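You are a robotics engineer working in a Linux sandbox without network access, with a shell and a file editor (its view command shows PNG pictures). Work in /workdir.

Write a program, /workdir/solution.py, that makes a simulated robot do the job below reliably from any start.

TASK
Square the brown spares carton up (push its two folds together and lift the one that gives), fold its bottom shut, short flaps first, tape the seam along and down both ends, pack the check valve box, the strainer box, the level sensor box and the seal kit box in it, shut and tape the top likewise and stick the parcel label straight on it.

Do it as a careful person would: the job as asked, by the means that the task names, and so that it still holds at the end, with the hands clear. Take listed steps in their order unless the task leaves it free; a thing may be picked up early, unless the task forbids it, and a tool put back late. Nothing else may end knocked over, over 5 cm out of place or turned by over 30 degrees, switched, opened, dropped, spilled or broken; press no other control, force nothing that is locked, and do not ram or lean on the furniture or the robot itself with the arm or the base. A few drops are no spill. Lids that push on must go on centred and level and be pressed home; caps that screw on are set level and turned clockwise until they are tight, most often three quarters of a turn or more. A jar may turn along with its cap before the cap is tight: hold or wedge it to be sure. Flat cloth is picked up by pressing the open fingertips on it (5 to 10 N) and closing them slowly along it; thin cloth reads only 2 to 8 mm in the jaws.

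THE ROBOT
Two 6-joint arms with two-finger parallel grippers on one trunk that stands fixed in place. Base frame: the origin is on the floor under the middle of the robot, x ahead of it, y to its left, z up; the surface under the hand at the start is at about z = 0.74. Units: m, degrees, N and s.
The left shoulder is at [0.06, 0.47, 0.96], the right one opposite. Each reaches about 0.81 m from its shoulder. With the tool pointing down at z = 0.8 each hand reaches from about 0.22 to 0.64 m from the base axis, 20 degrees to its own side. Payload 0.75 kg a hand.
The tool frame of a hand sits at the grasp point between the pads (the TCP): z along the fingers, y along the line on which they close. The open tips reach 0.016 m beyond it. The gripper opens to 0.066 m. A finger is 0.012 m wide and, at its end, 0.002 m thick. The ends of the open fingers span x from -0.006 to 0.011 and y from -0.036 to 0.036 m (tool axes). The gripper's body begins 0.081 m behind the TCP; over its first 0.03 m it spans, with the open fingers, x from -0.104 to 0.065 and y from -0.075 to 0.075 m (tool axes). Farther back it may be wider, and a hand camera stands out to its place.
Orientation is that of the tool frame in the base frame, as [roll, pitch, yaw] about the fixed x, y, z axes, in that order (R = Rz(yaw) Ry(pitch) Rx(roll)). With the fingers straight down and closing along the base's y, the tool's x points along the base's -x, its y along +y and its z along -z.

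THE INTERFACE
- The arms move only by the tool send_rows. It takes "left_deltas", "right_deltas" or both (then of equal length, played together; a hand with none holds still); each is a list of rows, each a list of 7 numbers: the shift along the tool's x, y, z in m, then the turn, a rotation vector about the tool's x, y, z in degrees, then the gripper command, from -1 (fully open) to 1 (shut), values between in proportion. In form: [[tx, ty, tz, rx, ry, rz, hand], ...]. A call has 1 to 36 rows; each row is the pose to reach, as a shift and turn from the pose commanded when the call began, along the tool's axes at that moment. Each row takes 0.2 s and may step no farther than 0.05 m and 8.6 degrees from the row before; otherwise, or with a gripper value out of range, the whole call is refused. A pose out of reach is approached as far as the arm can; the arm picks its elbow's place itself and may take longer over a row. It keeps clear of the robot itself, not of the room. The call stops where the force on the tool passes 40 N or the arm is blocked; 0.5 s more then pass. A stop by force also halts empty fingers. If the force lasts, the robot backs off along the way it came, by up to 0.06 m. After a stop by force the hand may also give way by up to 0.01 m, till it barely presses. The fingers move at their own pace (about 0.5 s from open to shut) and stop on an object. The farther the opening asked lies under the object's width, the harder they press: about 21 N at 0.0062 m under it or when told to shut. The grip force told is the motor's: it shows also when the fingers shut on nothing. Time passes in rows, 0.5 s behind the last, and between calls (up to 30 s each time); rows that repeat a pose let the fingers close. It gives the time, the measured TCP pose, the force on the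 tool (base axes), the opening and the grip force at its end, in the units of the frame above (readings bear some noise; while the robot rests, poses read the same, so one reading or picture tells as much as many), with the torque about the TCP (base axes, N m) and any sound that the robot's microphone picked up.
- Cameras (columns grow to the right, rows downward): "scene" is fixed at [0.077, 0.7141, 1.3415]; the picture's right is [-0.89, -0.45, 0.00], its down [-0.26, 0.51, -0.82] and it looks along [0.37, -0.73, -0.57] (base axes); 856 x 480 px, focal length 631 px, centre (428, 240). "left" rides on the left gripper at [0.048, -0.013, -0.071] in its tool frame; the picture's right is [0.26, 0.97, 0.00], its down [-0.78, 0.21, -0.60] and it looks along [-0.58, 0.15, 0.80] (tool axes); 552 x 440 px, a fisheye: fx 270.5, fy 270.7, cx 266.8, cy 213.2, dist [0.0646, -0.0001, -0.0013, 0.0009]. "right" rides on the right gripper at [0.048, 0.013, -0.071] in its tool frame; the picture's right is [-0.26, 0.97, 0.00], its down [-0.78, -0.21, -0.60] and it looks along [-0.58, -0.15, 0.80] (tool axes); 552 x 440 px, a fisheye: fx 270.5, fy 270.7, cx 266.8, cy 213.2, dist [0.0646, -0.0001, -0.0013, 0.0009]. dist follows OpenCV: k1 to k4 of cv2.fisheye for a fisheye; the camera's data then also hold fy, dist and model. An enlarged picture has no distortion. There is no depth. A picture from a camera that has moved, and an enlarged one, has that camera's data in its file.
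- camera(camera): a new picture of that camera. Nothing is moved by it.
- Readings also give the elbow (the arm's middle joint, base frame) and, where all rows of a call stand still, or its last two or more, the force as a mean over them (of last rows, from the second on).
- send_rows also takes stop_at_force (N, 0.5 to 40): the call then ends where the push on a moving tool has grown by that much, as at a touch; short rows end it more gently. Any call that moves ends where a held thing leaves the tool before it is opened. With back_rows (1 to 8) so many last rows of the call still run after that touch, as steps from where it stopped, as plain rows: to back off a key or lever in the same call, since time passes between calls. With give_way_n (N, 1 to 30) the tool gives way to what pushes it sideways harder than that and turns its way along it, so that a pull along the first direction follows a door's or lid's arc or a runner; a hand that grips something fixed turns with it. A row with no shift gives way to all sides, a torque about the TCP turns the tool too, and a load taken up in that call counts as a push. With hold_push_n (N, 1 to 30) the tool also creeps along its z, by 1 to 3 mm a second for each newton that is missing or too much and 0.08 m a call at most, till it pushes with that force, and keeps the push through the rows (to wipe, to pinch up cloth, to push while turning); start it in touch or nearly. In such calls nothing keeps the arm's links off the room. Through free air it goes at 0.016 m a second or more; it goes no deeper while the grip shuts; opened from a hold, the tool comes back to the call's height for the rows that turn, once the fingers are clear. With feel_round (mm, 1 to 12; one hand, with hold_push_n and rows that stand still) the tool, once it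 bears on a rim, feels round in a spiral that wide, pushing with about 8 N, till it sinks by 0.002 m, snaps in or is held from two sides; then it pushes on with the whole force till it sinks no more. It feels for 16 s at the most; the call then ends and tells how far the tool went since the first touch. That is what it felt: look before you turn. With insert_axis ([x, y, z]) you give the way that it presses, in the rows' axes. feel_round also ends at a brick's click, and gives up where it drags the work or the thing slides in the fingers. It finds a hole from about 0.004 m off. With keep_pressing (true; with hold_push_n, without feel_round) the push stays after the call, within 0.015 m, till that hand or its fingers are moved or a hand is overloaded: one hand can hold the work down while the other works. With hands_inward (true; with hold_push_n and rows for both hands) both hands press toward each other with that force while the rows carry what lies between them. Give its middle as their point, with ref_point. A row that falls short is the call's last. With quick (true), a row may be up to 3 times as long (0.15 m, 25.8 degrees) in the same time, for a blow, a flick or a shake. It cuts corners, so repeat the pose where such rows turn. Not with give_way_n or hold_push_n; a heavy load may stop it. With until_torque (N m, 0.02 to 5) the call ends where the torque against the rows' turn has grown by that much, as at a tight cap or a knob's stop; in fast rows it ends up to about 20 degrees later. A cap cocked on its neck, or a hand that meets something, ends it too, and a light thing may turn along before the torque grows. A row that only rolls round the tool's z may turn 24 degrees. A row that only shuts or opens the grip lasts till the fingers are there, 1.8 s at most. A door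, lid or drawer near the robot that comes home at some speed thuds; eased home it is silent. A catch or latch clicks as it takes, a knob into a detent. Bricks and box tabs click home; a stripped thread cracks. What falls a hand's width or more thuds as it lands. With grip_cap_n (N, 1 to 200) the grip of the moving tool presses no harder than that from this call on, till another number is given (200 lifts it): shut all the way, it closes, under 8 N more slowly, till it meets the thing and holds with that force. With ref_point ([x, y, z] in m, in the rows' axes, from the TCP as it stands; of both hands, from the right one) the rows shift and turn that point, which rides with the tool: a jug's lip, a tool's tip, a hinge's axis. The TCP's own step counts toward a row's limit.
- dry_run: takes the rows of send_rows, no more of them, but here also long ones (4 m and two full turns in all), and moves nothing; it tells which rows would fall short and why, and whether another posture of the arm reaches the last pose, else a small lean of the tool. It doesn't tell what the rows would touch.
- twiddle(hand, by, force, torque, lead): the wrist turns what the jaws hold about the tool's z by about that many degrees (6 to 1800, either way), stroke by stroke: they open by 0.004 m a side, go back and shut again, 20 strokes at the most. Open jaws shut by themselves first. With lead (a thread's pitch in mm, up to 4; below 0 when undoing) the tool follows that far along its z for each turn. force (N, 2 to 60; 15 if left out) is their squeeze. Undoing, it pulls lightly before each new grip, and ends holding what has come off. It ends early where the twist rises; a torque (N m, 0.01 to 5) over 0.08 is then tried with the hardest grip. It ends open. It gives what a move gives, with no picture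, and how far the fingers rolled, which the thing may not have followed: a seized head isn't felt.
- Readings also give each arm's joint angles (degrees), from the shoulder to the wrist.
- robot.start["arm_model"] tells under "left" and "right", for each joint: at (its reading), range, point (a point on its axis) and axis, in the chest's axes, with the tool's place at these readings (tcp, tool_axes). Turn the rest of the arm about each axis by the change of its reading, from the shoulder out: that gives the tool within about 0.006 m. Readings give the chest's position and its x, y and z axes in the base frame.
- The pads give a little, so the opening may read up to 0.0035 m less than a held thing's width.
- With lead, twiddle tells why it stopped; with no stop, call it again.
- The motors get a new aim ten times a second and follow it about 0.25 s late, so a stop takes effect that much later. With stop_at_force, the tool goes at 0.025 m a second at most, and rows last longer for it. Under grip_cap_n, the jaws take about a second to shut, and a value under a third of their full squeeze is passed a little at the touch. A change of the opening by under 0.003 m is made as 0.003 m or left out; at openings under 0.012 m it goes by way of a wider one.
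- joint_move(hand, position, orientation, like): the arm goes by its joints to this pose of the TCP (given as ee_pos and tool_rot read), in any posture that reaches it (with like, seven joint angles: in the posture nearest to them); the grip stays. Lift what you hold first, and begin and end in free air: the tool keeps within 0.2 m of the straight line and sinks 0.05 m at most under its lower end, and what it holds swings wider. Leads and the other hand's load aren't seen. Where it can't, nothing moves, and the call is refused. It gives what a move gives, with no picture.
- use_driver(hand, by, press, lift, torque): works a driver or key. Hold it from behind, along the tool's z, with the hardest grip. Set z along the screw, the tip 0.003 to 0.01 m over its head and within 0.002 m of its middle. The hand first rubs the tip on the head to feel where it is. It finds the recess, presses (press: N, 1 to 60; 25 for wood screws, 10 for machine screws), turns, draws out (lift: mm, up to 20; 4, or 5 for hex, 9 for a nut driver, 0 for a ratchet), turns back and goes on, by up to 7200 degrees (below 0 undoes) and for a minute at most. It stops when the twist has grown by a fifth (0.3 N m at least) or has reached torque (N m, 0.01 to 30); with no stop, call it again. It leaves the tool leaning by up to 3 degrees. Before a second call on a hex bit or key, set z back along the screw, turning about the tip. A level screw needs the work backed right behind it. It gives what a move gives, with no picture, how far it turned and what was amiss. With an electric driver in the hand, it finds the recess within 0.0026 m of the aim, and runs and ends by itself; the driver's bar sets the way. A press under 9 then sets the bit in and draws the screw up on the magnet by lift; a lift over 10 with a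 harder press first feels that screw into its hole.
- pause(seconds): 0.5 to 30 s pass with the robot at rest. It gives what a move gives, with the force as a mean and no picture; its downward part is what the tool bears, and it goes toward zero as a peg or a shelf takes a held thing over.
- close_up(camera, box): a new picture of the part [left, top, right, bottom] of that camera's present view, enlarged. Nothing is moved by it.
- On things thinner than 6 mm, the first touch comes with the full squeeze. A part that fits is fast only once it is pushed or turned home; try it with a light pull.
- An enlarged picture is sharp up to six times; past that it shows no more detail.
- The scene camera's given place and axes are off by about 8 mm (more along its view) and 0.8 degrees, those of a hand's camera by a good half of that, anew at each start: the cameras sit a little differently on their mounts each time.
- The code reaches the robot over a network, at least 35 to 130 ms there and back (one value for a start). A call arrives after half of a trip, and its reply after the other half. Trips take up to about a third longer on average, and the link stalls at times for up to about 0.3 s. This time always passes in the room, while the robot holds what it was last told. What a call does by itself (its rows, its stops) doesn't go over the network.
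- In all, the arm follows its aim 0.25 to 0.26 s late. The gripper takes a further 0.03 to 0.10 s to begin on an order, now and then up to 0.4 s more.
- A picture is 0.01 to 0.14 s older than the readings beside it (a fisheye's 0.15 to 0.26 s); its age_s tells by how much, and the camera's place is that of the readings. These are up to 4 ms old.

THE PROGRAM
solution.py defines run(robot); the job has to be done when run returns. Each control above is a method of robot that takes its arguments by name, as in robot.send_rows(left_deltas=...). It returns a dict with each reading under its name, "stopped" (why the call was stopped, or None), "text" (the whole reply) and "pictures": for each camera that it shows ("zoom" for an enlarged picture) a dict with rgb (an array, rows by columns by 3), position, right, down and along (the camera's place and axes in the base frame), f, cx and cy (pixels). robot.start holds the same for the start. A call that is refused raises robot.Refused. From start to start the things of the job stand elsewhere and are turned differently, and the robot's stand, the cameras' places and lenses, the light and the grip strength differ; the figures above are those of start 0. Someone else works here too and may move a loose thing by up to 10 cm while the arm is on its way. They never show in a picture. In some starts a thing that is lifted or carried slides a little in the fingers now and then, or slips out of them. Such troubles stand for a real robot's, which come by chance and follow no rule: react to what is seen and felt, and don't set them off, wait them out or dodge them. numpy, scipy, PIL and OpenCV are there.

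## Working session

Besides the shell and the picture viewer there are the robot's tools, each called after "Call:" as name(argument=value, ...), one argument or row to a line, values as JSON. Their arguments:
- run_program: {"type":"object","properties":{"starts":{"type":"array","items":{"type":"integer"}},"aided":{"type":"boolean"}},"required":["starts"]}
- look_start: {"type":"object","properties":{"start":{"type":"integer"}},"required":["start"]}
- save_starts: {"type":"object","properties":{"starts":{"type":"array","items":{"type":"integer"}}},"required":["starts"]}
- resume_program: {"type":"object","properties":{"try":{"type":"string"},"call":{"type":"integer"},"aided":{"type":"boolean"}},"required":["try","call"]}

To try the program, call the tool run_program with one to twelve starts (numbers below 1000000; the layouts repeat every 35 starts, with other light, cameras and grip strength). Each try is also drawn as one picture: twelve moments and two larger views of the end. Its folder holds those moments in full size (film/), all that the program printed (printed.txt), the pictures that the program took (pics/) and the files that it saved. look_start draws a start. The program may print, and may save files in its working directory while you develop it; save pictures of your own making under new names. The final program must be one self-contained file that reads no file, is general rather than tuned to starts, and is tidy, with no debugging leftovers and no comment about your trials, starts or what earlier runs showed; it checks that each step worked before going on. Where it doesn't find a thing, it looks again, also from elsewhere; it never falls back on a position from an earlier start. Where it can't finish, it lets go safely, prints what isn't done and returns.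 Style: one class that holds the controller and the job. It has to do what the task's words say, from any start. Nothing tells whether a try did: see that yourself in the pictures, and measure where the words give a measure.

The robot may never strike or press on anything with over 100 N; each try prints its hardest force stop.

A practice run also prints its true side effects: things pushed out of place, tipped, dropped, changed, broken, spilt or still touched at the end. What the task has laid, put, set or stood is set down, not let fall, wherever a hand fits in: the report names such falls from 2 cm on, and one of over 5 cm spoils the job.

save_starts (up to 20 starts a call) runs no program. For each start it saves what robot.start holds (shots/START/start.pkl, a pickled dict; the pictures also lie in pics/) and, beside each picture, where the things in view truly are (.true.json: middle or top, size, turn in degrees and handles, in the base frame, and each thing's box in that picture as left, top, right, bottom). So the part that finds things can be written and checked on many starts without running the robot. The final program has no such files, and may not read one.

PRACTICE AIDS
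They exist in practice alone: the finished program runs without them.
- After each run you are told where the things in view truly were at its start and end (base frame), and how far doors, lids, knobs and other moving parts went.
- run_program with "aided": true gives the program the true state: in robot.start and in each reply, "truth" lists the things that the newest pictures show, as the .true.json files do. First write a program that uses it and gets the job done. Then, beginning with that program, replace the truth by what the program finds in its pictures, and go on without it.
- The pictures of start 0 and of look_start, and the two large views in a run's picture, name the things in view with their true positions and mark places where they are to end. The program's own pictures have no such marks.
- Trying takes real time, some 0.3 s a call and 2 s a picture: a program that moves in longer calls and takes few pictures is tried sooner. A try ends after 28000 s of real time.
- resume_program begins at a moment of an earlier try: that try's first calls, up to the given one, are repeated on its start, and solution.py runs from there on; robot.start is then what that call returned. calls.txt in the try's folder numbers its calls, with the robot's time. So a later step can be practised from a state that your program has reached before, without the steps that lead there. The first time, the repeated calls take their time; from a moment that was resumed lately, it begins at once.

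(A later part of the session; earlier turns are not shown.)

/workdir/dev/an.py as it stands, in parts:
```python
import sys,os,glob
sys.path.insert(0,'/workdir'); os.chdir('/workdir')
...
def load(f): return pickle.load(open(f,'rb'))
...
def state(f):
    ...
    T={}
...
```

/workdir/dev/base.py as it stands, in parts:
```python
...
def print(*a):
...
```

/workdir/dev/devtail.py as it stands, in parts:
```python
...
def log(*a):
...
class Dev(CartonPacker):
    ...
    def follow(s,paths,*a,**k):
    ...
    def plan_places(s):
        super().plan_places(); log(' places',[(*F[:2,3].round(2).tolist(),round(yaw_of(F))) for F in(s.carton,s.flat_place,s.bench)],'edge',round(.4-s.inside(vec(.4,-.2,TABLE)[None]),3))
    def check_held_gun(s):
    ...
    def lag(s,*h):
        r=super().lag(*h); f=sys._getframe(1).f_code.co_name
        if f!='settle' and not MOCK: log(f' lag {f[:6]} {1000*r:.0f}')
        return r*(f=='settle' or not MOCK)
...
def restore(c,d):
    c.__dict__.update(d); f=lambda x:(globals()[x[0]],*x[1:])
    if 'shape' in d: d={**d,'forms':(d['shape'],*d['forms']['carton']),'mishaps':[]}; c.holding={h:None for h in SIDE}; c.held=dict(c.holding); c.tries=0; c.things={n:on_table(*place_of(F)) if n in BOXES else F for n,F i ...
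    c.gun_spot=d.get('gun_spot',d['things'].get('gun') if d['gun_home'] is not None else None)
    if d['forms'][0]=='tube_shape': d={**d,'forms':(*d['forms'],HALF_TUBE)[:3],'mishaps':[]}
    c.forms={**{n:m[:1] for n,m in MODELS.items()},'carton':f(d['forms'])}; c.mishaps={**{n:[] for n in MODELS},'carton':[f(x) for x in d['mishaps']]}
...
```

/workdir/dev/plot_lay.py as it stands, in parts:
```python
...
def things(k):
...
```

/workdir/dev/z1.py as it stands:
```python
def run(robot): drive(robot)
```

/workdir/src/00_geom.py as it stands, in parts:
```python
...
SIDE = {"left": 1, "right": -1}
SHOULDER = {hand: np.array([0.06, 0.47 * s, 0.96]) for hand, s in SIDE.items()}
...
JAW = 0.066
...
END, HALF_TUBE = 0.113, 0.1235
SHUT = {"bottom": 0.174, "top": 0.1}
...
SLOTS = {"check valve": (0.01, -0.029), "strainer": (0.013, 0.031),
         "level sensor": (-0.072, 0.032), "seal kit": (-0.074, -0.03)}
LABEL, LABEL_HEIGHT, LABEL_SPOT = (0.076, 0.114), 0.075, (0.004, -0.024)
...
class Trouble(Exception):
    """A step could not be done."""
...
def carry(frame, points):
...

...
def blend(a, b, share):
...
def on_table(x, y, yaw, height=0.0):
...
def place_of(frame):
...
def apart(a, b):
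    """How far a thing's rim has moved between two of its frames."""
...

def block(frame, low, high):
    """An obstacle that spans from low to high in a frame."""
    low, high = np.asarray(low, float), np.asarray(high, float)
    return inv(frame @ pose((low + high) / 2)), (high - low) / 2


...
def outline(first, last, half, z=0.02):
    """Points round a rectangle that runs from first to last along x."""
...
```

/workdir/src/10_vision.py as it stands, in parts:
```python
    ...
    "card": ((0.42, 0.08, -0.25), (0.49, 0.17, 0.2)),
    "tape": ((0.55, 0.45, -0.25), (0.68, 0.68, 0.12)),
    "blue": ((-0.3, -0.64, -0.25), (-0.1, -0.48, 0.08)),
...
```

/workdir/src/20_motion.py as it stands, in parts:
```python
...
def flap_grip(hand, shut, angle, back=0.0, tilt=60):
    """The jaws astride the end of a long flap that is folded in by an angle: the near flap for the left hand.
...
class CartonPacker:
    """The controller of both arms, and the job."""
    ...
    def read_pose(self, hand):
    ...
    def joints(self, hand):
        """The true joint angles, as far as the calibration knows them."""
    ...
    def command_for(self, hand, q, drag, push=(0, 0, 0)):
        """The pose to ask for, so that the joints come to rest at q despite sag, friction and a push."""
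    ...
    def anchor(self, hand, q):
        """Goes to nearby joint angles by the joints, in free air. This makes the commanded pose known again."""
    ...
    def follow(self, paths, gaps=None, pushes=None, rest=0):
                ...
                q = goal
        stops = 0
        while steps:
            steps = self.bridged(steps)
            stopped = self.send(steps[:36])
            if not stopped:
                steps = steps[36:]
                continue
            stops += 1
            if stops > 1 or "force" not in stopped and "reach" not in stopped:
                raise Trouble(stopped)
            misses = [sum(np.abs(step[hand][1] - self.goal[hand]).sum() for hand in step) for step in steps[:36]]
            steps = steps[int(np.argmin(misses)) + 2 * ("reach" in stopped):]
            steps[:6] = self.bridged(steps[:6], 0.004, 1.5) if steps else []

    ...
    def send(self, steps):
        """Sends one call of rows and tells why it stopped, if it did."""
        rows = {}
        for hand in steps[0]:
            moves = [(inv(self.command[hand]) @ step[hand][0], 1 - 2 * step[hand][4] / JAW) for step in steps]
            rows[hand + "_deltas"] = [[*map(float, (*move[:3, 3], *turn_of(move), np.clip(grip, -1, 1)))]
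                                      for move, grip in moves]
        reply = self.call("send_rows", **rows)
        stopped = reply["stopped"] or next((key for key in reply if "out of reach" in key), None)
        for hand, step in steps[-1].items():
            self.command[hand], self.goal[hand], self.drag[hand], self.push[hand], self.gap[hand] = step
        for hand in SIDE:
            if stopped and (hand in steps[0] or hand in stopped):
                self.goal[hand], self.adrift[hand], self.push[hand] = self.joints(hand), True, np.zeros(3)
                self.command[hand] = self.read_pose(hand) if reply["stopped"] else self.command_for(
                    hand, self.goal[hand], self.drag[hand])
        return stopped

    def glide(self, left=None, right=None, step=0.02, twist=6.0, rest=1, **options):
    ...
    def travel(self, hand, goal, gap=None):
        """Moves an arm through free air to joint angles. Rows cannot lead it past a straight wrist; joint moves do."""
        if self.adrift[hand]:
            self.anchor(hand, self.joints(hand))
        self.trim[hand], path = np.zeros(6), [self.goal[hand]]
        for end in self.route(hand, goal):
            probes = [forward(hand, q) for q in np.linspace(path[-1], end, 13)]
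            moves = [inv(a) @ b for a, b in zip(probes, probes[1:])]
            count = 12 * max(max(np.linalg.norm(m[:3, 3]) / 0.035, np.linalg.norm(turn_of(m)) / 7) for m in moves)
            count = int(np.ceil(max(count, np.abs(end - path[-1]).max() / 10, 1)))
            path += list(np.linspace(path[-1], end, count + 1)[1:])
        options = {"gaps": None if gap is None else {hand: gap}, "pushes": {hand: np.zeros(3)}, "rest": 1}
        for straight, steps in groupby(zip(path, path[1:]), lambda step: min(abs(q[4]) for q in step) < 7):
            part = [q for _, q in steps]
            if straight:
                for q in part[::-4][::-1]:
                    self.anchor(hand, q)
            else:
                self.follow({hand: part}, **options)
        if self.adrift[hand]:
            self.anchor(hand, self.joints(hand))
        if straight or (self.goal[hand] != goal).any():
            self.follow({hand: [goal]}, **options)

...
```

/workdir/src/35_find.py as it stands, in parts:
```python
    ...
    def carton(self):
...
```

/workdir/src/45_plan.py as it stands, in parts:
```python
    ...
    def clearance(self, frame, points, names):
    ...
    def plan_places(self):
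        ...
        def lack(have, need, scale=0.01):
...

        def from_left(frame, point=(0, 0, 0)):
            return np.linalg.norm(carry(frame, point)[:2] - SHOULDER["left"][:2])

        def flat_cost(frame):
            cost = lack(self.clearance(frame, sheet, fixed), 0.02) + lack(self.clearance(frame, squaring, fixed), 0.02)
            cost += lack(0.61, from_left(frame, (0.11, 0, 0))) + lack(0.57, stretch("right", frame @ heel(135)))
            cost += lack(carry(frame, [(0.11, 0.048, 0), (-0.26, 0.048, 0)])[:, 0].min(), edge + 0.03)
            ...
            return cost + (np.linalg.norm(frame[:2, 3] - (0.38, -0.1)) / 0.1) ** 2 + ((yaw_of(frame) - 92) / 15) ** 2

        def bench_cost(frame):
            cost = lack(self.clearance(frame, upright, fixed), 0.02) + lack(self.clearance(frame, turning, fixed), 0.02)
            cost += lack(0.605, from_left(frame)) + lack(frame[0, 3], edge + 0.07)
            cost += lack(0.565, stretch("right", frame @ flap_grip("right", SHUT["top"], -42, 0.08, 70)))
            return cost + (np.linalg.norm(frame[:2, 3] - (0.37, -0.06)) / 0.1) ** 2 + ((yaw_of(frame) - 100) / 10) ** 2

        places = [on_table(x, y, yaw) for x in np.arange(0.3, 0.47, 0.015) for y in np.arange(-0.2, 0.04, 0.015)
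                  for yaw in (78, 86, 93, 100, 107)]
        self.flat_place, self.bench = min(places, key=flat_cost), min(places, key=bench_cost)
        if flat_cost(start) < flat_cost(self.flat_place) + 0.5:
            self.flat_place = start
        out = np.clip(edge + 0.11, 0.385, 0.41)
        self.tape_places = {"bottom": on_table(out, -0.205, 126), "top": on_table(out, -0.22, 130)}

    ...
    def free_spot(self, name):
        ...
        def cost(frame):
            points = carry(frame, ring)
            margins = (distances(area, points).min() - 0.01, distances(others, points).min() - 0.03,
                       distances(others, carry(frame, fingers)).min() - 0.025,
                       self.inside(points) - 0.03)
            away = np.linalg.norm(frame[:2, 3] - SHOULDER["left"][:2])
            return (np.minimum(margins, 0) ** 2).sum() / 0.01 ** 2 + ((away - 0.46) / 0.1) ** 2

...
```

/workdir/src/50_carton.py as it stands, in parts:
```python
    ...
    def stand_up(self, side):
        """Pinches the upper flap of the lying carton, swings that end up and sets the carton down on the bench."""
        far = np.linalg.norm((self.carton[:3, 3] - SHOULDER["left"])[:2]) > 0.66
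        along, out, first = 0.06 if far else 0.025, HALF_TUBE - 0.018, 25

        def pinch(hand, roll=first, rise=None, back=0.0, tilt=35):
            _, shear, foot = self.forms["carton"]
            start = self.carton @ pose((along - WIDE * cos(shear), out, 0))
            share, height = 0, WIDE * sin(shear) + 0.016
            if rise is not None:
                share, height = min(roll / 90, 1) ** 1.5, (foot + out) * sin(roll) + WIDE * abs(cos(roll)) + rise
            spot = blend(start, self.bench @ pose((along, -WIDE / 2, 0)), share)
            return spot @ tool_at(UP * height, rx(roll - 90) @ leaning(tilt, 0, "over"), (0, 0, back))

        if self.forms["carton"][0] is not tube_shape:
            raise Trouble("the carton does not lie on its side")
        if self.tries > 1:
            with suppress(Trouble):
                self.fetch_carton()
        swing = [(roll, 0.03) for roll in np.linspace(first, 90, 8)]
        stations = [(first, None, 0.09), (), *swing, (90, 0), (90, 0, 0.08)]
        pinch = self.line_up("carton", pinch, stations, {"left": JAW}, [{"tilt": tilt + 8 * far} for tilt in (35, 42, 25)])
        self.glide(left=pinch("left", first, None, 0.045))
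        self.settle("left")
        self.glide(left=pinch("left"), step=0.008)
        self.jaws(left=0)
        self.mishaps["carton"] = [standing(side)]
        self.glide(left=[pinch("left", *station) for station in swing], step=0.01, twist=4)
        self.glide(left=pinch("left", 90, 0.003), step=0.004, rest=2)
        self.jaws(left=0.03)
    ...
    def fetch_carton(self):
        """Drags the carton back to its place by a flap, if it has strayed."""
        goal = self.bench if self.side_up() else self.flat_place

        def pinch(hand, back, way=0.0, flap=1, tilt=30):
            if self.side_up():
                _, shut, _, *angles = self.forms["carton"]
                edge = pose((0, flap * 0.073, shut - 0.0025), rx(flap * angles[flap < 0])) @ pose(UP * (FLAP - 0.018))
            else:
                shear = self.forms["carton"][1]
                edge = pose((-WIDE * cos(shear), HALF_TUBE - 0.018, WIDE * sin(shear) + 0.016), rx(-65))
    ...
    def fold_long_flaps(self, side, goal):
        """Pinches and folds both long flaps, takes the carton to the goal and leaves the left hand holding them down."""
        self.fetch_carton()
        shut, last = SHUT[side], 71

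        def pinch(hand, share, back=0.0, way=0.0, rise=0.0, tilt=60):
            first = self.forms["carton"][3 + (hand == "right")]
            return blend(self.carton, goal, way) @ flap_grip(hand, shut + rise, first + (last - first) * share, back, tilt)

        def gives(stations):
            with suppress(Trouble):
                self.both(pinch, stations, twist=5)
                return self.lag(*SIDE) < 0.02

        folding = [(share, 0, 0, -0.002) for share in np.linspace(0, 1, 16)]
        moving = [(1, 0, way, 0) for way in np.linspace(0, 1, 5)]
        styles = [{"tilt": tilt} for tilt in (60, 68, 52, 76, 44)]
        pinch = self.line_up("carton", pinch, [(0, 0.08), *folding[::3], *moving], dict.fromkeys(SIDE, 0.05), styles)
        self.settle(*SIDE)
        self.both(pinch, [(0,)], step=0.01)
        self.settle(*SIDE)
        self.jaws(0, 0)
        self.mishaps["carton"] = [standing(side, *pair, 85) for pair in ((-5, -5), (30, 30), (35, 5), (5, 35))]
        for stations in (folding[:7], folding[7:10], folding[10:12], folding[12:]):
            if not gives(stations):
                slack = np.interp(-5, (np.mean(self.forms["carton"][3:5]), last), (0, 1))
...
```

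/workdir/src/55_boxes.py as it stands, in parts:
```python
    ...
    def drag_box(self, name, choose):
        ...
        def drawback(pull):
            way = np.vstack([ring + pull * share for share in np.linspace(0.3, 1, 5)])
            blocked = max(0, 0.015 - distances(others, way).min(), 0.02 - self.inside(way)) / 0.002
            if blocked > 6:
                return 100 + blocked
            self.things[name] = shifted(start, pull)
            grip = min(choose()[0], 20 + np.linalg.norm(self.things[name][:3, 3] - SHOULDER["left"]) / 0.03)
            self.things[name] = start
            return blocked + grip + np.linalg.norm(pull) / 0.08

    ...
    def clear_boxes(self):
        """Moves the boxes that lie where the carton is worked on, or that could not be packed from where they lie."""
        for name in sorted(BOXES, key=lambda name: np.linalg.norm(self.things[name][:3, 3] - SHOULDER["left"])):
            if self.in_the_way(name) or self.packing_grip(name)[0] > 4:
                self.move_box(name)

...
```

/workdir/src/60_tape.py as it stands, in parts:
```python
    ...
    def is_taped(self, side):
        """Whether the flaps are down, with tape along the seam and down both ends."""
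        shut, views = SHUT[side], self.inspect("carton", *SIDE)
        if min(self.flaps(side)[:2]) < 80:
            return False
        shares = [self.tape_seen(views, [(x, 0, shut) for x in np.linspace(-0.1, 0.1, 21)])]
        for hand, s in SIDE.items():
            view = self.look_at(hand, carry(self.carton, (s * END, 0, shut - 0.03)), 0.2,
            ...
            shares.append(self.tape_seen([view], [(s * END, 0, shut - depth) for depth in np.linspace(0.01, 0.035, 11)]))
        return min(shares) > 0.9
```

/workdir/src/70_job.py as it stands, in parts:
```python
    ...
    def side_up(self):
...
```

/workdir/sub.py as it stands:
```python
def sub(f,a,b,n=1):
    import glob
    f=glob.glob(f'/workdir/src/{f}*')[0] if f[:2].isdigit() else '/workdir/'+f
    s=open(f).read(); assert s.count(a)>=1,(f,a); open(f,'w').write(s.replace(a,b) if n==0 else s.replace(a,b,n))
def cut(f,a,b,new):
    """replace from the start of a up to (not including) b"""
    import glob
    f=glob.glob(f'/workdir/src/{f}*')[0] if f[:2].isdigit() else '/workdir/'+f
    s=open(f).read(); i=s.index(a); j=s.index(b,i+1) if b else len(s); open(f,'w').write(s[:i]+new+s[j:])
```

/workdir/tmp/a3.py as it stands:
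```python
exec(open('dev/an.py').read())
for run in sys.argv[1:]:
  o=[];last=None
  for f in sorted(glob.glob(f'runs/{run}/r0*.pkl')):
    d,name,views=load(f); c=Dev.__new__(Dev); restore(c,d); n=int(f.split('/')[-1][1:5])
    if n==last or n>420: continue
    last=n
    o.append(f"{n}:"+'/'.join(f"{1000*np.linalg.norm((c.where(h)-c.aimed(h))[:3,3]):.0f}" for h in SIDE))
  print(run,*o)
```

```bash
cd /workdir && sed -i 's/n>420/n>620/' tmp/a3.py && export OMP_NUM_THREADS=1; timeout 100 python3 tmp/a3.py 069_start112 069_start123 | cut -c1-900; grep -h STOP runs/067*/log.txt | cut -c1-100; for d in runs/067*; do grep -q STOP $d/log.txt && timeout 100 python3 tmp/a3.py ${d#runs/} | cut -c1-700; done
```

```text
069_start112 10:1/1 44:10/1 46:1/1 48:1/1 60:1/2 63:2/2 78:3/2 87:1/3 105:3/2 108:1/1 119:2/2 123:1/2 135:1/5 139:0/3 169:4/1 171:3/1 180:4/2 203:8/2 213:2/2 219:1/1 221:1/3 225:1/2 239:0/3 242:1/1 253:0/3 257:2/2 267:1/2 270:2/2 272:3/2 275:1/2 286:2/4 294:2/4 297:3/6 299:2/6 301:1/6 303:1/6 316:3/4 318:2/4 320:1/4 323:1/4 338:2/3 340:2/3 342:2/3 344:2/3 362:1/2 364:3/2 366:1/2 368:1/2 385:3/4 389:1/3 404:1/6 410:2/4 441:4/4 443:4/6 460:1/3 466:1/1 473:4/1 475:4/1 481:4/2 504:9/3 513:2/2 520:1/2 561:4/2 563:3/4 565:3/3
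069_start123 10:3/2 44:8/3 46:2/3 48:1/3 59:2/3 65:6/3 67:2/4 71:1/4 85:5/3 94:2/2 115:1/1 118:4/5 122:1/3 139:5/7 143:4/9 146:3/6 150:1/5 164:2/7 168:1/7 176:4/5 180:1/7 186:3/7 190:5/7 198:1/5 202:1/6 208:2/8 212:2/5 220:3/7 224:3/8 230:1/8 234:3/5 242:4/8 246:1/7 252:2/8 256:4/7 264:3/5 268:2/8 274:3/8 278:4/7 286:3/7 290:2/7 296:2/8 300:2/5 308:2/7 312:1/7 318:3/7 322:3/6 330:2/6 334:2/7 340:4/9 344:4/6 352:4/5 356:5/6
 STOP 127 stand_up25 stopped in row 11 (left hand): the force on the tool passed its limit at 40 N (
 STOP 128 stand_up25 stopped in row 4 (left hand): the force on the tool passed its limit at 40 N (t
 STOP 131 withdraw2 stopped in row 5 (left hand): the force on the tool passed its limit at 40 N (th
 STOP 191 fold_lon18 stopped in row 7 (left hand): the force on the tool passed its limit at 40 N (t
 STOP 192 fold_lon18 stopped in row 4 (left hand): the arm was blocked; the commanded pose is now th
 STOP 196 withdraw5 stopped in row 4 (right hand): the held thing left the tool; the commanded pose 
 STOP 412 fold_lon18 stopped in row 8 (left hand): the force on the tool passed its limit at 40 N (t
 STOP 414 fold_lon21 stopped in row 1 (left hand): the arm was blocked; the commanded pose is now th
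 STOP 422 withdraw5 stopped in row 4 (left hand): the held thing left the tool; the commanded pose i
 STOP 230 tape_sea58 stopped in row 4 (right hand): the force on the tool passed its limit at 40 N (
 STOP 238 tape_sea62 stopped in row 3 (right hand): the force on the tool passed its limit at 40 N (
 STOP 239 tape_sea62 stopped in row 3 (right hand): the force on the tool passed its limit at 40 N (
 STOP 211 tape_sea62 stopped in row 3 (right hand): the force on the tool passed its limit at 40 N (
 STOP 258 tape_sea62 stopped in row 4 (right hand): the force on the tool passed its limit at 40 N (
 STOP 127 stand_up25 stopped in row 10 (left hand): the force on the tool passed its limit at 40 N (
 STOP 128 stand_up25 stopped in row 7 (left hand): the force on the tool passed its limit at 40 N (t
 STOP 131 withdraw2 stopped in row 5 (left hand): the force on the tool passed its limit at 40 N (th
 STOP 132 withdraw2 stopped in row 5 (left hand): the force on the tool passed its limit at 40 N (th
 STOP 154 stand_up25 stopped in row 13 (left hand): the force on the tool passed its limit at 40 N (
 STOP 155 stand_up25 stopped in row 5 (left hand): the force on the tool passed its limit at 40 N (t
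 STOP 158 withdraw2 stopped in row 6 (left hand): the force on the tool passed its limit at 40 N (th
067_start53 10:3/3 39:8/2 41:3/2 43:2/2 54:3/2 61:5/3 63:3/3 68:1/3 81:4/2 90:3/3 114:1/2 117:3/3 121:2/1 137:3/3 141:3/3 144:5/4 148:2/1 162:2/2 166:1/2 177:2/3 181:3/2 206:2/2 209:1/3 223:1/2 227:1/2 237:2/1 264:2/2 266:2/1 273:2/1 296:10/1 305:3/3 311:3/2 313:2/2 317:2/3 331:1/2 334:2/1 338:4/3 351:1/2 355:1/4 365:1/2 368:4/2 370:2/2 372:2/2 385:5/3 387:3/3 389:2/3 403:4/4 405:3/4 407:2/4 419:4/4 421:1/4 423:1/4 440:3/2 444:2/3 457:2/2 461:1/3 488:6/1 490:5/1 498:5/1 522:9/3 531:1/3 538:3/3 577:2/2 579:1/2 581:1/2
067_start62 10:2/1 39:9/1 41:2/1 46:3/1 61:2/1 72:3/2 76:3/1 80:2/1 106:2/1 110:1/1 119:3/3 144:2/1 147:2/1 151:2/1 164:2/2 168:2/2 181:2/1 186:1/2 210:3/1 212:3/2 221:3/1 245:10/3 254:3/2 260:3/1 262:2/1 266:1/1 279:1/2 282:2/1 293:2/1 297:2/2 307:1/2 310:4/2 312:1/1 314:2/1 328:2/3 330:1/3 332:1/3 344:5/4 346:2/4 348:2/4 361:4/4 363:2/4 365:1/5 379:3/2 383:1/1 397:1/3 401:3/1 428:1/3 432:4/2 441:2/1 445:2/1 449:2/2 452:1/3 456:1/2 460:3/2 468:1/2 472:2/1 478:2/4 482:3/2 490:1/2 494:1/2 498:3/2 501:1/1 516:2/1 520:2/2 528:1/1 532:3/2 538:1/4 542:4/2 550:1/2 554:2/1 558:3/1 561:2/3 577:1/2 581:2/2 589:2/3 593:2/1 599:1/2 603:2/3 611:2/1 615:3/1 619:3/1
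067_start68 10:4/3 40:2/3 42:1/3 44:1/3 55:6/5 59:1/5 73:5/10 83:4/3 85:2/3 88:0/3 102:5/3 111:3/2 133:2/3 136:2/4 140:1/3 155:1/5 159:1/3 170:4/4 174:4/1 204:4/2 206:4/1 213:3/2 256:28/3 262:29/2 271:3/2 273:4/3 281:4/2 305:6/2 316:31/3 322:28/2 324:29/2 328:37/3 344:26/4 347:25/3 361:25/2 365:28/4 377:26/1 380:23/1 382:23/2 387:5/2 407:22/4 409:17/4 414:3/4 434:19/5 436:11/5 441:5/5 461:21/5 463:20/5 468:2/5 490:21/4 494:21/1 509:25/3 513:22/7 542:2/3 544:1/3 552:2/1 577:7/3 586:33/2 593:30/2
067_start69 10:1/1 40:13/4 42:2/2 44:1/1 55:2/2 58:1/2 69:2/3 72:2/3 90:1/1 99:2/3 120:1/2 123:1/2 134:2/2 138:1/3 147:2/5 152:3/4 179:5/2 181:5/2 190:5/1 215:29/12 225:32/4 231:32/1 233:32/1 243:2/3 247:3/2 259:4/4 262:2/2 273:2/0 277:2/2 287:0/2 290:1/2 292:1/2 294:1/2 308:3/3 310:2/3 312:1/3 325:5/3 327:3/3 330:1/3 342:3/3 344:1/3 346:2/3 362:3/3 366:1/2 379:1/5 383:2/3 407:5/2 409:5/2 415:5/2 438:13/4 447:2/3 454:3/2 494:2/3 496:2/3 498:2/0
067_start85 10:3/2 40:6/2 42:2/2 46:2/2 60:3/2 65:1/2 71:3/4 73:1/2 75:1/2 77:1/2 80:1/2 90:2/3 92:1/3 107:1/0 117:2/3 139:1/2 143:1/1 165:2/2 168:2/2 179:2/3 183:2/3 192:1/4 196:3/3 226:3/1 228:3/2 238:4/2 262:33/15 272:32/3 274:34/2 283:4/3 285:3/4 289:2/3 317:4/2 319:4/3 325:3/1 351:6/7 360:2/2 366:1/3 368:2/2 372:2/3 386:1/4 389:1/1 401:3/3 405:2/4 415:1/5 418:4/2 420:2/3 422:1/3 433:2/4 435:2/4 437:1/4 448:4/5 450:2/5 454:0/5 470:3/5 472:2/5 474:1/5 489:3/2 493:2/2 506:1/4 510:1/4 537:4/1 539:5/2 549:4/2 572:7/4 581:1/3 588:2/0
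067_start88 10:1/2 38:7/2 40:5/1 42:2/2 52:2/3 59:6/4 61:0/4 66:3/4 79:4/1 88:2/3 113:1/1 116:8/3 120:3/1 137:1/4 141:3/3 144:2/4 148:3/3 164:4/7 168:3/8 175:1/8 179:1/7 186:4/7 190:4/7 197:2/8 201:2/7 208:2/7
```

```bash
cd /workdir && cat > tmp/e30.py <<'EOF'
from sub import *
sub('20','''                self.command[hand] = self.read_pose(hand) if reply["stopped"] else self.command_for(
                    hand, self.goal[hand], self.drag[hand])
        return stopped
''','''                self.command[hand] = self.command_for(hand, self.goal[hand], self.drag[hand])
            if reply["stopped"]:
                self.command[hand], self.adrift[hand] = self.read_pose(hand), True
        return stopped
''')
sub('20','''        """Sends one call of rows and tells why it stopped, if it did."""''','''        """Sends one call of rows and tells why it stopped, if it did. A stop resets the commands of both hands."""''')
sub('20','''            stops += 1
''','''            stops += 1
            for hand in SIDE.keys() - paths:
                if self.push[hand].any():
                    self.follow({hand: [self.goal[hand]]})
''')
sub('20','''        if self.adrift[hand]:
            self.anchor(hand, self.joints(hand))
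        if straight or (self.goal[hand] != goal).any():''','''        if self.adrift[hand] or self.lag(hand) > 0.02:
            self.anchor(hand, self.joints(hand))
        if straight or (self.goal[hand] != goal).any():''')
sub('10','''"tape": ((0.55, 0.45, -0.25), (0.68, 0.68, 0.12)),''','''"tape": ((0.55, 0.45, -0.3), (0.72, 0.86, 0.12)),''')
sub('60','''        return min(shares) > 0.9
''','''        if min(shares) < 0.85 and self.tries > 1 and shares[0] > 0.6:
            print(f"Perhaps not done as asked: the tape on the {side} is not seen all the way.")
            return True
        return min(shares) >= 0.85
''')
sub('00','"level sensor": (-0.072, 0.032), "seal kit": (-0.074, -0.03)}','"level sensor": (-0.07, 0.032), "seal kit": (-0.07, -0.03)}')
sub('50','''        shut, last = SHUT[side], 71

        def pinch(hand, share, back=0.0, way=0.0, rise=0.0, tilt=60):
            first = self.forms["carton"][3 + (hand == "right")]
            return blend(self.carton, goal, way) @ flap_grip(hand, shut + rise, first + (last - first) * share, back, tilt)
''','''        shut, last = SHUT[side], 71

        def pinch(hand, share, back=0.0, way=0.0, rise=0.0, tilt=60):
            first = self.forms["carton"][3 + (hand == "right")]
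            first += np.clip(-33 - first, 0, 13) * (hand == "left")
            return blend(self.carton, goal, way) @ flap_grip(hand, shut + rise, first + (last - first) * share, back, tilt)
''')
sub('50','dict.fromkeys(SIDE, 0.05), styles)','{"left": JAW, "right": 0.05}, styles)')
sub('45','''        out = np.clip(edge + 0.11, 0.385, 0.41)
''','''        self.tube_place = min(places, key=tube_cost)
        out = np.clip(edge + 0.11, 0.385, 0.41)
''')
sub('45','''        places = [on_table(x, y, yaw)''','''        def tube_cost(frame):
            cost = lack(self.clearance(frame, outline(-0.115, 0.115, 0.125, 0.05), fixed), 0.025)
            return cost + lack(0.63, from_left(frame)) + (apart(frame, self.flat_place) / 0.05) ** 2

        places = [on_table(x, y, yaw)''')
sub('50','goal = self.bench if self.side_up() else self.flat_place','goal = self.bench if self.side_up() else self.tube_place')
sub('50','''        far = np.linalg.norm((self.carton[:3, 3] - SHOULDER["left"])[:2]) > 0.66
        along, out, first = 0.06 if far else 0.025, HALF_TUBE - 0.018, 25
''','''        if self.forms["carton"][0] is not tube_shape:
            raise Trouble("the carton does not lie on its side")
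        if self.tries > 1 or from_left(self.carton) > 0.695:
            with suppress(Trouble):
                self.fetch_carton()
        far = from_left(self.carton) > 0.66
        along, out, first = 0.06 if far else 0.025, HALF_TUBE - 0.018, 25
''')
sub('50','''        if self.forms["carton"][0] is not tube_shape:
            raise Trouble("the carton does not lie on its side")
        if self.tries > 1:
            with suppress(Trouble):
                self.fetch_carton()
        swing =''','''        swing =''')
sub('45','''        def from_left(frame, point=(0, 0, 0)):
            return np.linalg.norm(carry(frame, point)[:2] - SHOULDER["left"][:2])

''','')
sub('00','''def block(frame, low, high):''','''def from_left(frame, point=(0, 0, 0)):
    """How far a point of a frame is from the left shoulder, on the level."""
    return np.linalg.norm(carry(frame, point)[:2] - SHOULDER["left"][:2])


def block(frame, low, high):''')
sub('45','''            away = np.linalg.norm(frame[:2, 3] - SHOULDER["left"][:2])
            return (np.minimum(margins, 0) ** 2).sum() / 0.01 ** 2 + ((away - 0.46) / 0.1) ** 2''','''            return (np.minimum(margins, 0) ** 2).sum() / 0.01 ** 2 + ((from_left(frame) - 0.46) / 0.1) ** 2''')
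sub('55','''key=lambda name: np.linalg.norm(self.things[name][:3, 3] - SHOULDER["left"])):''','''key=lambda name: from_left(self.things[name])):''')
sub('55','''20 + np.linalg.norm(self.things[name][:3, 3] - SHOULDER["left"]) / 0.03)''','''20 + (from_left(self.things[name]) + 0.04) / 0.03)''')
EOF
PYTHONPATH=. python3 tmp/e30.py
python3 - <<'EOF'
s=open('/workdir/dev/devtail.py').read()
s=s.replace("for F in(s.carton,s.flat_place,s.bench)]","for F in(s.carton,s.flat_place,s.bench,s.tube_place)]")
s=s.replace("        if f!='settle' and not MOCK: log(f' lag {f[:6]} {1000*r:.0f}')","        if f!='settle' and not MOCK and (f!='travel' or r>.015): log(f' lag {f[:6]} {1000*r:.0f}')")
s=s.replace("    c.gun_spot=d.get(","    if 'flat_place' in d and 'tube_place' not in d:\n        k=c.flat_place,c.bench,c.things['carton']; c.things={**c.things,'carton':c.flat_place}; CartonPacker.plan_places(c); c.flat_place,c.bench,c.things['carton']=k\n    c.gun_spot=d.get(")
open('/workdir/dev/devtail.py','w').write(s)
EOF
for d in runs/069*; do grep -m1 -A40 '== survey' $d/log.txt >/dev/null; done; cat > tmp/a6.py <<'EOF'
exec(open('dev/an.py').read())
for f in sorted(glob.glob('runs/06[79]*/state_square.pkl')):
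    c=Dev.__new__(Dev); restore(c,load(f)); print(f[9:17],round(from_left(c.carton),3),np.round(place_of(c.carton),2),np.round(place_of(c.tube_place),2),round(from_left(c.tube_place),3))
EOF
export OMP_NUM_THREADS=1; timeout 200 python3 tmp/a6.py; ./mk dev/z1.py 069_start123 square
```

```text
start102 0.664 [ 0.36 -0.12 99.02] [  0.34  -0.09 100.  ] 0.633
start53/ 0.724 [ 0.3  -0.21 93.01] [ 0.3  -0.12 86.  ] 0.642
start62/ 0.629 [ 0.32 -0.1  92.72] [ 0.32 -0.09 93.  ] 0.62
start67/ 0.668 [ 0.36 -0.13 98.97] [  0.34  -0.09 100.  ] 0.633
start68/ 0.633 [ 0.32 -0.11 97.39] [  0.32  -0.09 100.  ] 0.62
start69/ 0.622 [ 0.36 -0.07 94.13] [ 0.36 -0.06 93.  ] 0.613
start70/ 0.638 [ 0.33 -0.11 93.89] [ 0.33 -0.09 93.  ] 0.626
start83/ 0.666 [ 0.38 -0.11 90.68] [ 0.36 -0.08 93.  ] 0.626
start85/ 0.665 [ 0.38 -0.11 92.02] [ 0.36 -0.08 93.  ] 0.626
start88/ 0.727 [ 0.3  -0.22 92.12] [ 0.3  -0.12 86.  ] 0.642
start89/ 0.692 [ 0.41 -0.13 91.29] [ 0.38 -0.08 93.  ] 0.634
start92/ 0.681 [ 0.41 -0.11 93.21] [ 0.38 -0.08 93.  ] 0.634
start105 0.642 [ 0.33 -0.11 93.01] [ 0.33 -0.09 93.  ] 0.626
start106 0.62 [  0.36  -0.07 100.74] [  0.36  -0.06 100.  ] 0.613
start107 0.629 [ 0.36 -0.08 93.92] [ 0.36 -0.06 93.  ] 0.613
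start108 0.606 [ 0.34 -0.07 92.82] [ 0.33 -0.05 93.  ] 0.586
start112 0.648 [ 0.38 -0.09 91.83] [ 0.36 -0.08 93.  ] 0.626
start116 0.657 [ 0.38 -0.11 92.93] [ 0.36 -0.08 93.  ] 0.626
start121 0.659 [ 0.36 -0.12 92.88] [ 0.36 -0.08 93.  ] 0.626
start123 0.747 [ 0.3  -0.24 92.33] [ 0.3  -0.12 86.  ] 0.642
start126 0.6 [ 0.34 -0.06 91.62] [ 0.33 -0.05 93.  ] 0.586
start132 0.63 [ 0.33 -0.1  91.1 ] [ 0.32 -0.09 93.  ] 0.62
start136 0.655 [ 0.36 -0.11 92.46] [ 0.36 -0.08 93.  ] 0.626
start138 0.635 [ 0.32 -0.11 97.96] [  0.32  -0.09 100.  ] 0.62
resume call 115
```

Call:
resume_program(
  try="069_start123",
  call=115,
  aided=true,
)

```text
start 123: the program ran to its end; ended at 548 s after 144 calls; force stops 20, the hardest at 59 N; side effects: pk carton left top is still touched; pk carton left bottom is still touched; pk carton back bottom is still touched; picture: runs/070_start123/film.png
truly, at the start (base frame, m): brown spares carton middle [0.328, -0.2, 0.742], turned -90.0 degrees; check valve box middle [0.625, 0.08, 0.757], turned -113.0 degrees; brown spares carton inside top [0.286, -0.201, 0.818], turned -90.0 degrees; strainer box middle [0.472, 0.209, 0.76], turned 97.0 degrees; level sensor box middle [0.381, 0.194, 0.755], turned -120.0 degrees; seal kit box middle [0.28, 0.061, 0.754], turned 90.0 degrees; parcel label middle [0.454, 0.062, 0.815], turned -117.0 degrees; brown spares carton left wall middle [0.328, -0.165, 0.748], turned to 2.0 degrees (shut 90.0, open 0.0); brown spares carton left bottom flap middle [0.245, -0.166, 0.748], turned to 0.0 degrees (shut 90.0, open 0.0); brown spares carton left top flap middle [0.41, -0.165, 0.748], turned to 0.0 degrees (shut 90.0, open 0.0); brown spares carton front bottom flap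 middle [0.242, -0.201, 0.742], turned to 0.0 degrees (shut 90.0, open 0.0); brown spares carton front top flap middle [0.414, -0.2, 0.742], turned to 0.0 degrees (shut 90.0, open 0.0); label feeder middle [0.478, 0.051, 0.777], turned -117.0 degrees; brown spares carton back wall middle [0.329, -0.35, 0.751], turned to 178.0 degrees (shut 90.0, open 0.0); brown spares carton back bottom flap middle [0.242, -0.351, 0.751], turned to 0.0 degrees (shut 90.0, open 0.0); brown spares carton back top flap middle [0.415, -0.35, 0.751], turned to 0.0 degrees (shut 90.0, open 0.0)
truly, at the end (base frame, m): brown spares carton middle [0.112, 0.256, 1.019], turned -31.0 degrees; check valve box middle [0.403, 0.301, 0.757], turned -167.0 degrees; brown spares carton inside top [0.161, 0.285, 1.086], turned -31.0 degrees; strainer box middle [0.472, 0.21, 0.76], turned 97.0 degrees; level sensor box middle [0.381, 0.194, 0.755], turned -120.0 degrees; seal kit box middle [0.504, 0.341, 0.754], turned 173.0 degrees; parcel label middle [0.454, 0.062, 0.815], turned -117.0 degrees; brown spares carton back bottom flap middle [0.182, 0.339, 1.17], turned to -19.5 degrees (shut 90.0, open 0.0); brown spares carton back wall middle [0.17, 0.377, 1.095], turned to 74.3 degrees (shut 90.0, open 0.0); brown spares carton left bottom flap middle [0.052, 0.326, 1.168], turned to -7.5 degrees (shut 90.0, open 0.0); brown spares carton left wall middle [0.052, 0.37, 1.098], turned to 105.7 degrees (shut 90.0, open 0.0); brown spares carton back top flap middle [0.168, 0.427, 1.025], turned to -7.5 degrees (shut 90.0, open 0.0); brown spares carton front bottom flap middle [0.115, 0.206, 1.089], turned to -5.4 degrees (shut 90.0, open 0.0); brown spares carton right bottom flap middle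 [0.235, 0.217, 1.084], turned to -0.7 degrees (shut 90.0, open 0.0); brown spares carton front top flap middle [0.108, 0.304, 0.948], turned to 1.3 degrees (shut 90.0, open 0.0); blue tape gun middle [0.504, -0.525, 0.769], turned 8.0 degrees
truly, parts that move: brown spares carton left wall turns from 90 (shut) to 0 (open) degrees: 2 at the start, 2 to 135.1 on the way, 105.7 at the end; brown spares carton left bottom flap turns from 90 (shut) to 0 (open) degrees: 0 at the start, -8.9 to 1.3 on the way, -7.5 at the end; brown spares carton left top flap turns from 90 (shut) to 0 (open) degrees: 0 at the start, -1.3 to 15.5 on the way, 5 at the end; brown spares carton front bottom flap turns from 90 (shut) to 0 (open) degrees: 0 at the start, -17.3 to 0.2 on the way, -5.4 at the end; brown spares carton front top flap turns from 90 (shut) to 0 (open) degrees: 0 at the start, 0 to 3.1 on the way, 1.3 at the end; brown spares carton back wall turns from 90 (shut) to 0 (open) degrees: 178 at the start, 45 to 178 on the way, 74.3 at the end; brown spares carton back bottom flap turns from 90 (shut) to 0 (open) degrees: 0 at the start, -26 to 0 on the way, -19.5 at the end; brown spares carton back top flap turns from 90 (shut) to 0 (open) degrees: 0 at the start, -20.6 to 0.2 on the way, -7.5 at the end
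Trouble: stopped in row 22 (left hand): the force on the tool passed its limit at 40 N (the readings are from after the stop); the commanded pose is now the measured one.
Trouble: stopped in row 7 (left hand): the force on the tool passed its limit at 40 N (the readings are from after the stop); the commanded pose is now the measured one.
Trouble: stopped in row 7 (left hand): the force on the tool passed its limit at 43 N (the readings are from after the stop); the commanded pose is now the measured one.
Trouble: stopped in row 6 (left hand): the force on the tool passed its limit at 40 N (the readings are from after the stop); the commanded pose is now the measured one.
Trouble: stopped in row 6 (left hand): the force on the tool passed its limit at 40 N (the readings are from after the stop); the commanded pose is now the measured one.
Trouble: stopped in row 9 (left hand): the force on the tool passed its limit at 40 N (the readings are from after the stop); the commanded pose is now the measured one.
Trouble: stopped in row 9 (left hand): the force on the tool passed its limit at 40 N (the readings are from after the stop); the commanded pose is now the measured one.
Trouble: stopped in row 9 (left hand): the force on the tool passed its limit at 40 N (the readings are from after the stop); the commanded pose is now the measured one.
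Trouble: stopped in row 10 (left hand): the force on the tool passed its limit at 40 N (the readings are from after the stop); the commanded pose is now the measured one.
Trouble: stopped in row 6 (left hand): the force on the tool passed its limit at 40 N (the readings are from after the stop); the commanded pose is now the measured one.
```

```bash
cd /workdir; cut -c1-150 runs/070_start123/log.txt | head -24; cat > tmp/a7.py <<'EOF'
exec(open('dev/an.py').read())
for f in sorted(glob.glob('runs/070_start123/r0*.pkl'))[:6]:
    d,name,views=load(f); c=Dev.__new__(Dev); restore(c,d); print(f[-12:],np.round(place_of(c.carton),3),c.forms['carton'][1:],c.goal['left'].round(),c.goal['right'].round())
EOF
export OMP_NUM_THREADS=1; timeout 200 python3 tmp/a7.py
```

```text
 [120] carto clo 6/33/23/50 mv -84,-53,-2 err -83,-49,-2,-2 form [108] w92 B0/0/-0/0 T./0/-0/.
 [124] carto ins 81 mv -1,-0,0 err -1,4,4,0 form [92] w92 B0/0/-0/0 T0/0/-0/-0
 STOP 131 stand_up27 stopped in row 11 (left hand): the force on the tool passed its limit at 40 N (the readings are from after the
 STOP 132 stand_up27 stopped in row 22 (left hand): the force on the tool passed its limit at 40 N (the readings are from after the
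 TROUBLE 132 stopped in row 22 (left hand): the force on the tool passed its limit  ['stand_tu2147', 'stand_up1494', 'glide2332']
 [141] carto ins 36/5/88/11/88 mv 54,-1,-2 err -1,5,5,1 form [88] w88 B-3/-5/1/0 T./0/-0/-0
 [145] carto ins 87 mv -0,-2,0 err -2,2,4,1 form [88] w88 B./-5/1/0 T./0/-0/-0
 [148] carto clo 50/8/37/14/19/1/13/13 mv -4,-1,1 err -6,1,3,1 form [90] w88 B-3/-5/1/0 T./0/./-0
 [158] carto ins 47/8/77/35/19 mv -49,-3,0 err -1,3,2,0 form [92] w92 B-3/-6/1/-1 T./0/-0/-0
 [161] carto clo 47/8/47/11/16/1/1/1 mv -2,-2,-0 err -3,1,2,0 form [94] w92 B-3/-6/1/-1 T./0/./-0
 [172] carto ins 52/8/81/33/10 mv -40,-3,-0 err -2,2,2,1 form [92] w92 B-3/-7/1/-1 T./0/-0/0
 [175] carto clo 47/11/12/31/13/2/11/1 mv -3,-1,0 err -5,0,2,1 form [94] w92 B-3/-7/1/-1 T./0/./0
 [190] carto ins 81 mv -34,-3,-0 err -2,2,3,1 form [92] w92 B-3/-8/1/-1 T./0/-0/0
 [193] carto clo 29/10/7/48/46/2/7/5 mv -86,-49,5 err -88,-47,-2,6 form [108] w92 B-3/-8/1/-1 T./0/-0/.
 [197] carto ins 87 mv 0,1,0 err -2,3,2,1 form [91] w92 B-3/-8/1/-1 T./0/-0/0
 [211] carto ins 3/1/1/7/2/8/4/2 NO form [0, 0, 0, 0] w96 B-6/-14/-6/-1 T./-8/-1/.
 [215] carto ins 6/5/1/1/1/6/1/3 NO form [0, 0, 0, 0] w96 B-6/-14/-4/-1 T./-8/-1/.
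 [223] carto ins 0/1/7/2/1/4/1/8 mv 340,17,-12 err 107,-275,0,55 form [99] w96 B-6/-14/-3/-1 T./-8/-1/.
 STOP 224 look_at6 stopped in row 15 (left hand): the force on the tool passed its limit at 43 N (the readings are from after the
 STOP 225 look_at6 stopped in row 7 (left hand): the force on the tool passed its limit at 40 N (the readings are from after the 
 TROUBLE 225 stopped in row 7 (left hand): the force on the tool passed its limit a ['stands2150', 'inspect1216', 'look_at1126']
 STOP 229 look_at6 stopped in row 4 (left hand): the force on the tool passed its limit at 44 N (the readings are from after the 
 STOP 230 look_at6 stopped in row 7 (left hand): the force on the tool passed its limit at 43 N (the readings are from after the 
 TROUBLE 230 stopped in row 7 (left hand): the force on the tool passed its limit a ['stand_tu2143', 'is_squar2139', 'inspect1216']
0120cart.pkl [ 0.304 -0.236 92.331] (np.float64(92.09384102165818), np.float64(0.12350134725199324)) [ 98.  34.  92. -96.  51.  50.] [ -5. -25.  95.   0.  90.   0.]
0124cart.pkl [ 0.304 -0.236 92.331] (np.float64(92.09384102165818), np.float64(0.12350134725199324)) [69. 24. 67.  1. 64. -2.] [ 40. -34. 121.   1.  83.  -4.]
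0141cart.pkl [ 0.305 -0.237 92.469] (np.float64(91.63622151879073), np.float64(0.12350084457214265)) [69. 24. 66.  1. 64. -2.] [ 40. -34. 121.   1.  84.  -4.]
0145cart.pkl [ 0.303 -0.183 90.704] (np.float64(87.9057259868404), np.float64(0.12350191188773058)) [68. 14. 81.  1. 59. -2.] [ 46. -28. 116.   1.  81.  -4.]
0148cart.pkl [ 0.306 -0.184 90.78 ] (np.float64(88.01574856005202), np.float64(0.12350478625654097)) [ -5. -25.  95.   0.  90.   0.] [119.  -3. 146. -62.  80.  58.]
0158cart.pkl [ 0.3   -0.125 86.   ] (np.float64(90.39077446491106), np.float64(0.1235039341955153)) [66.  4. 97.  1. 54. -2.] [ 52. -18. 110.   1.  78.  -3.]
```

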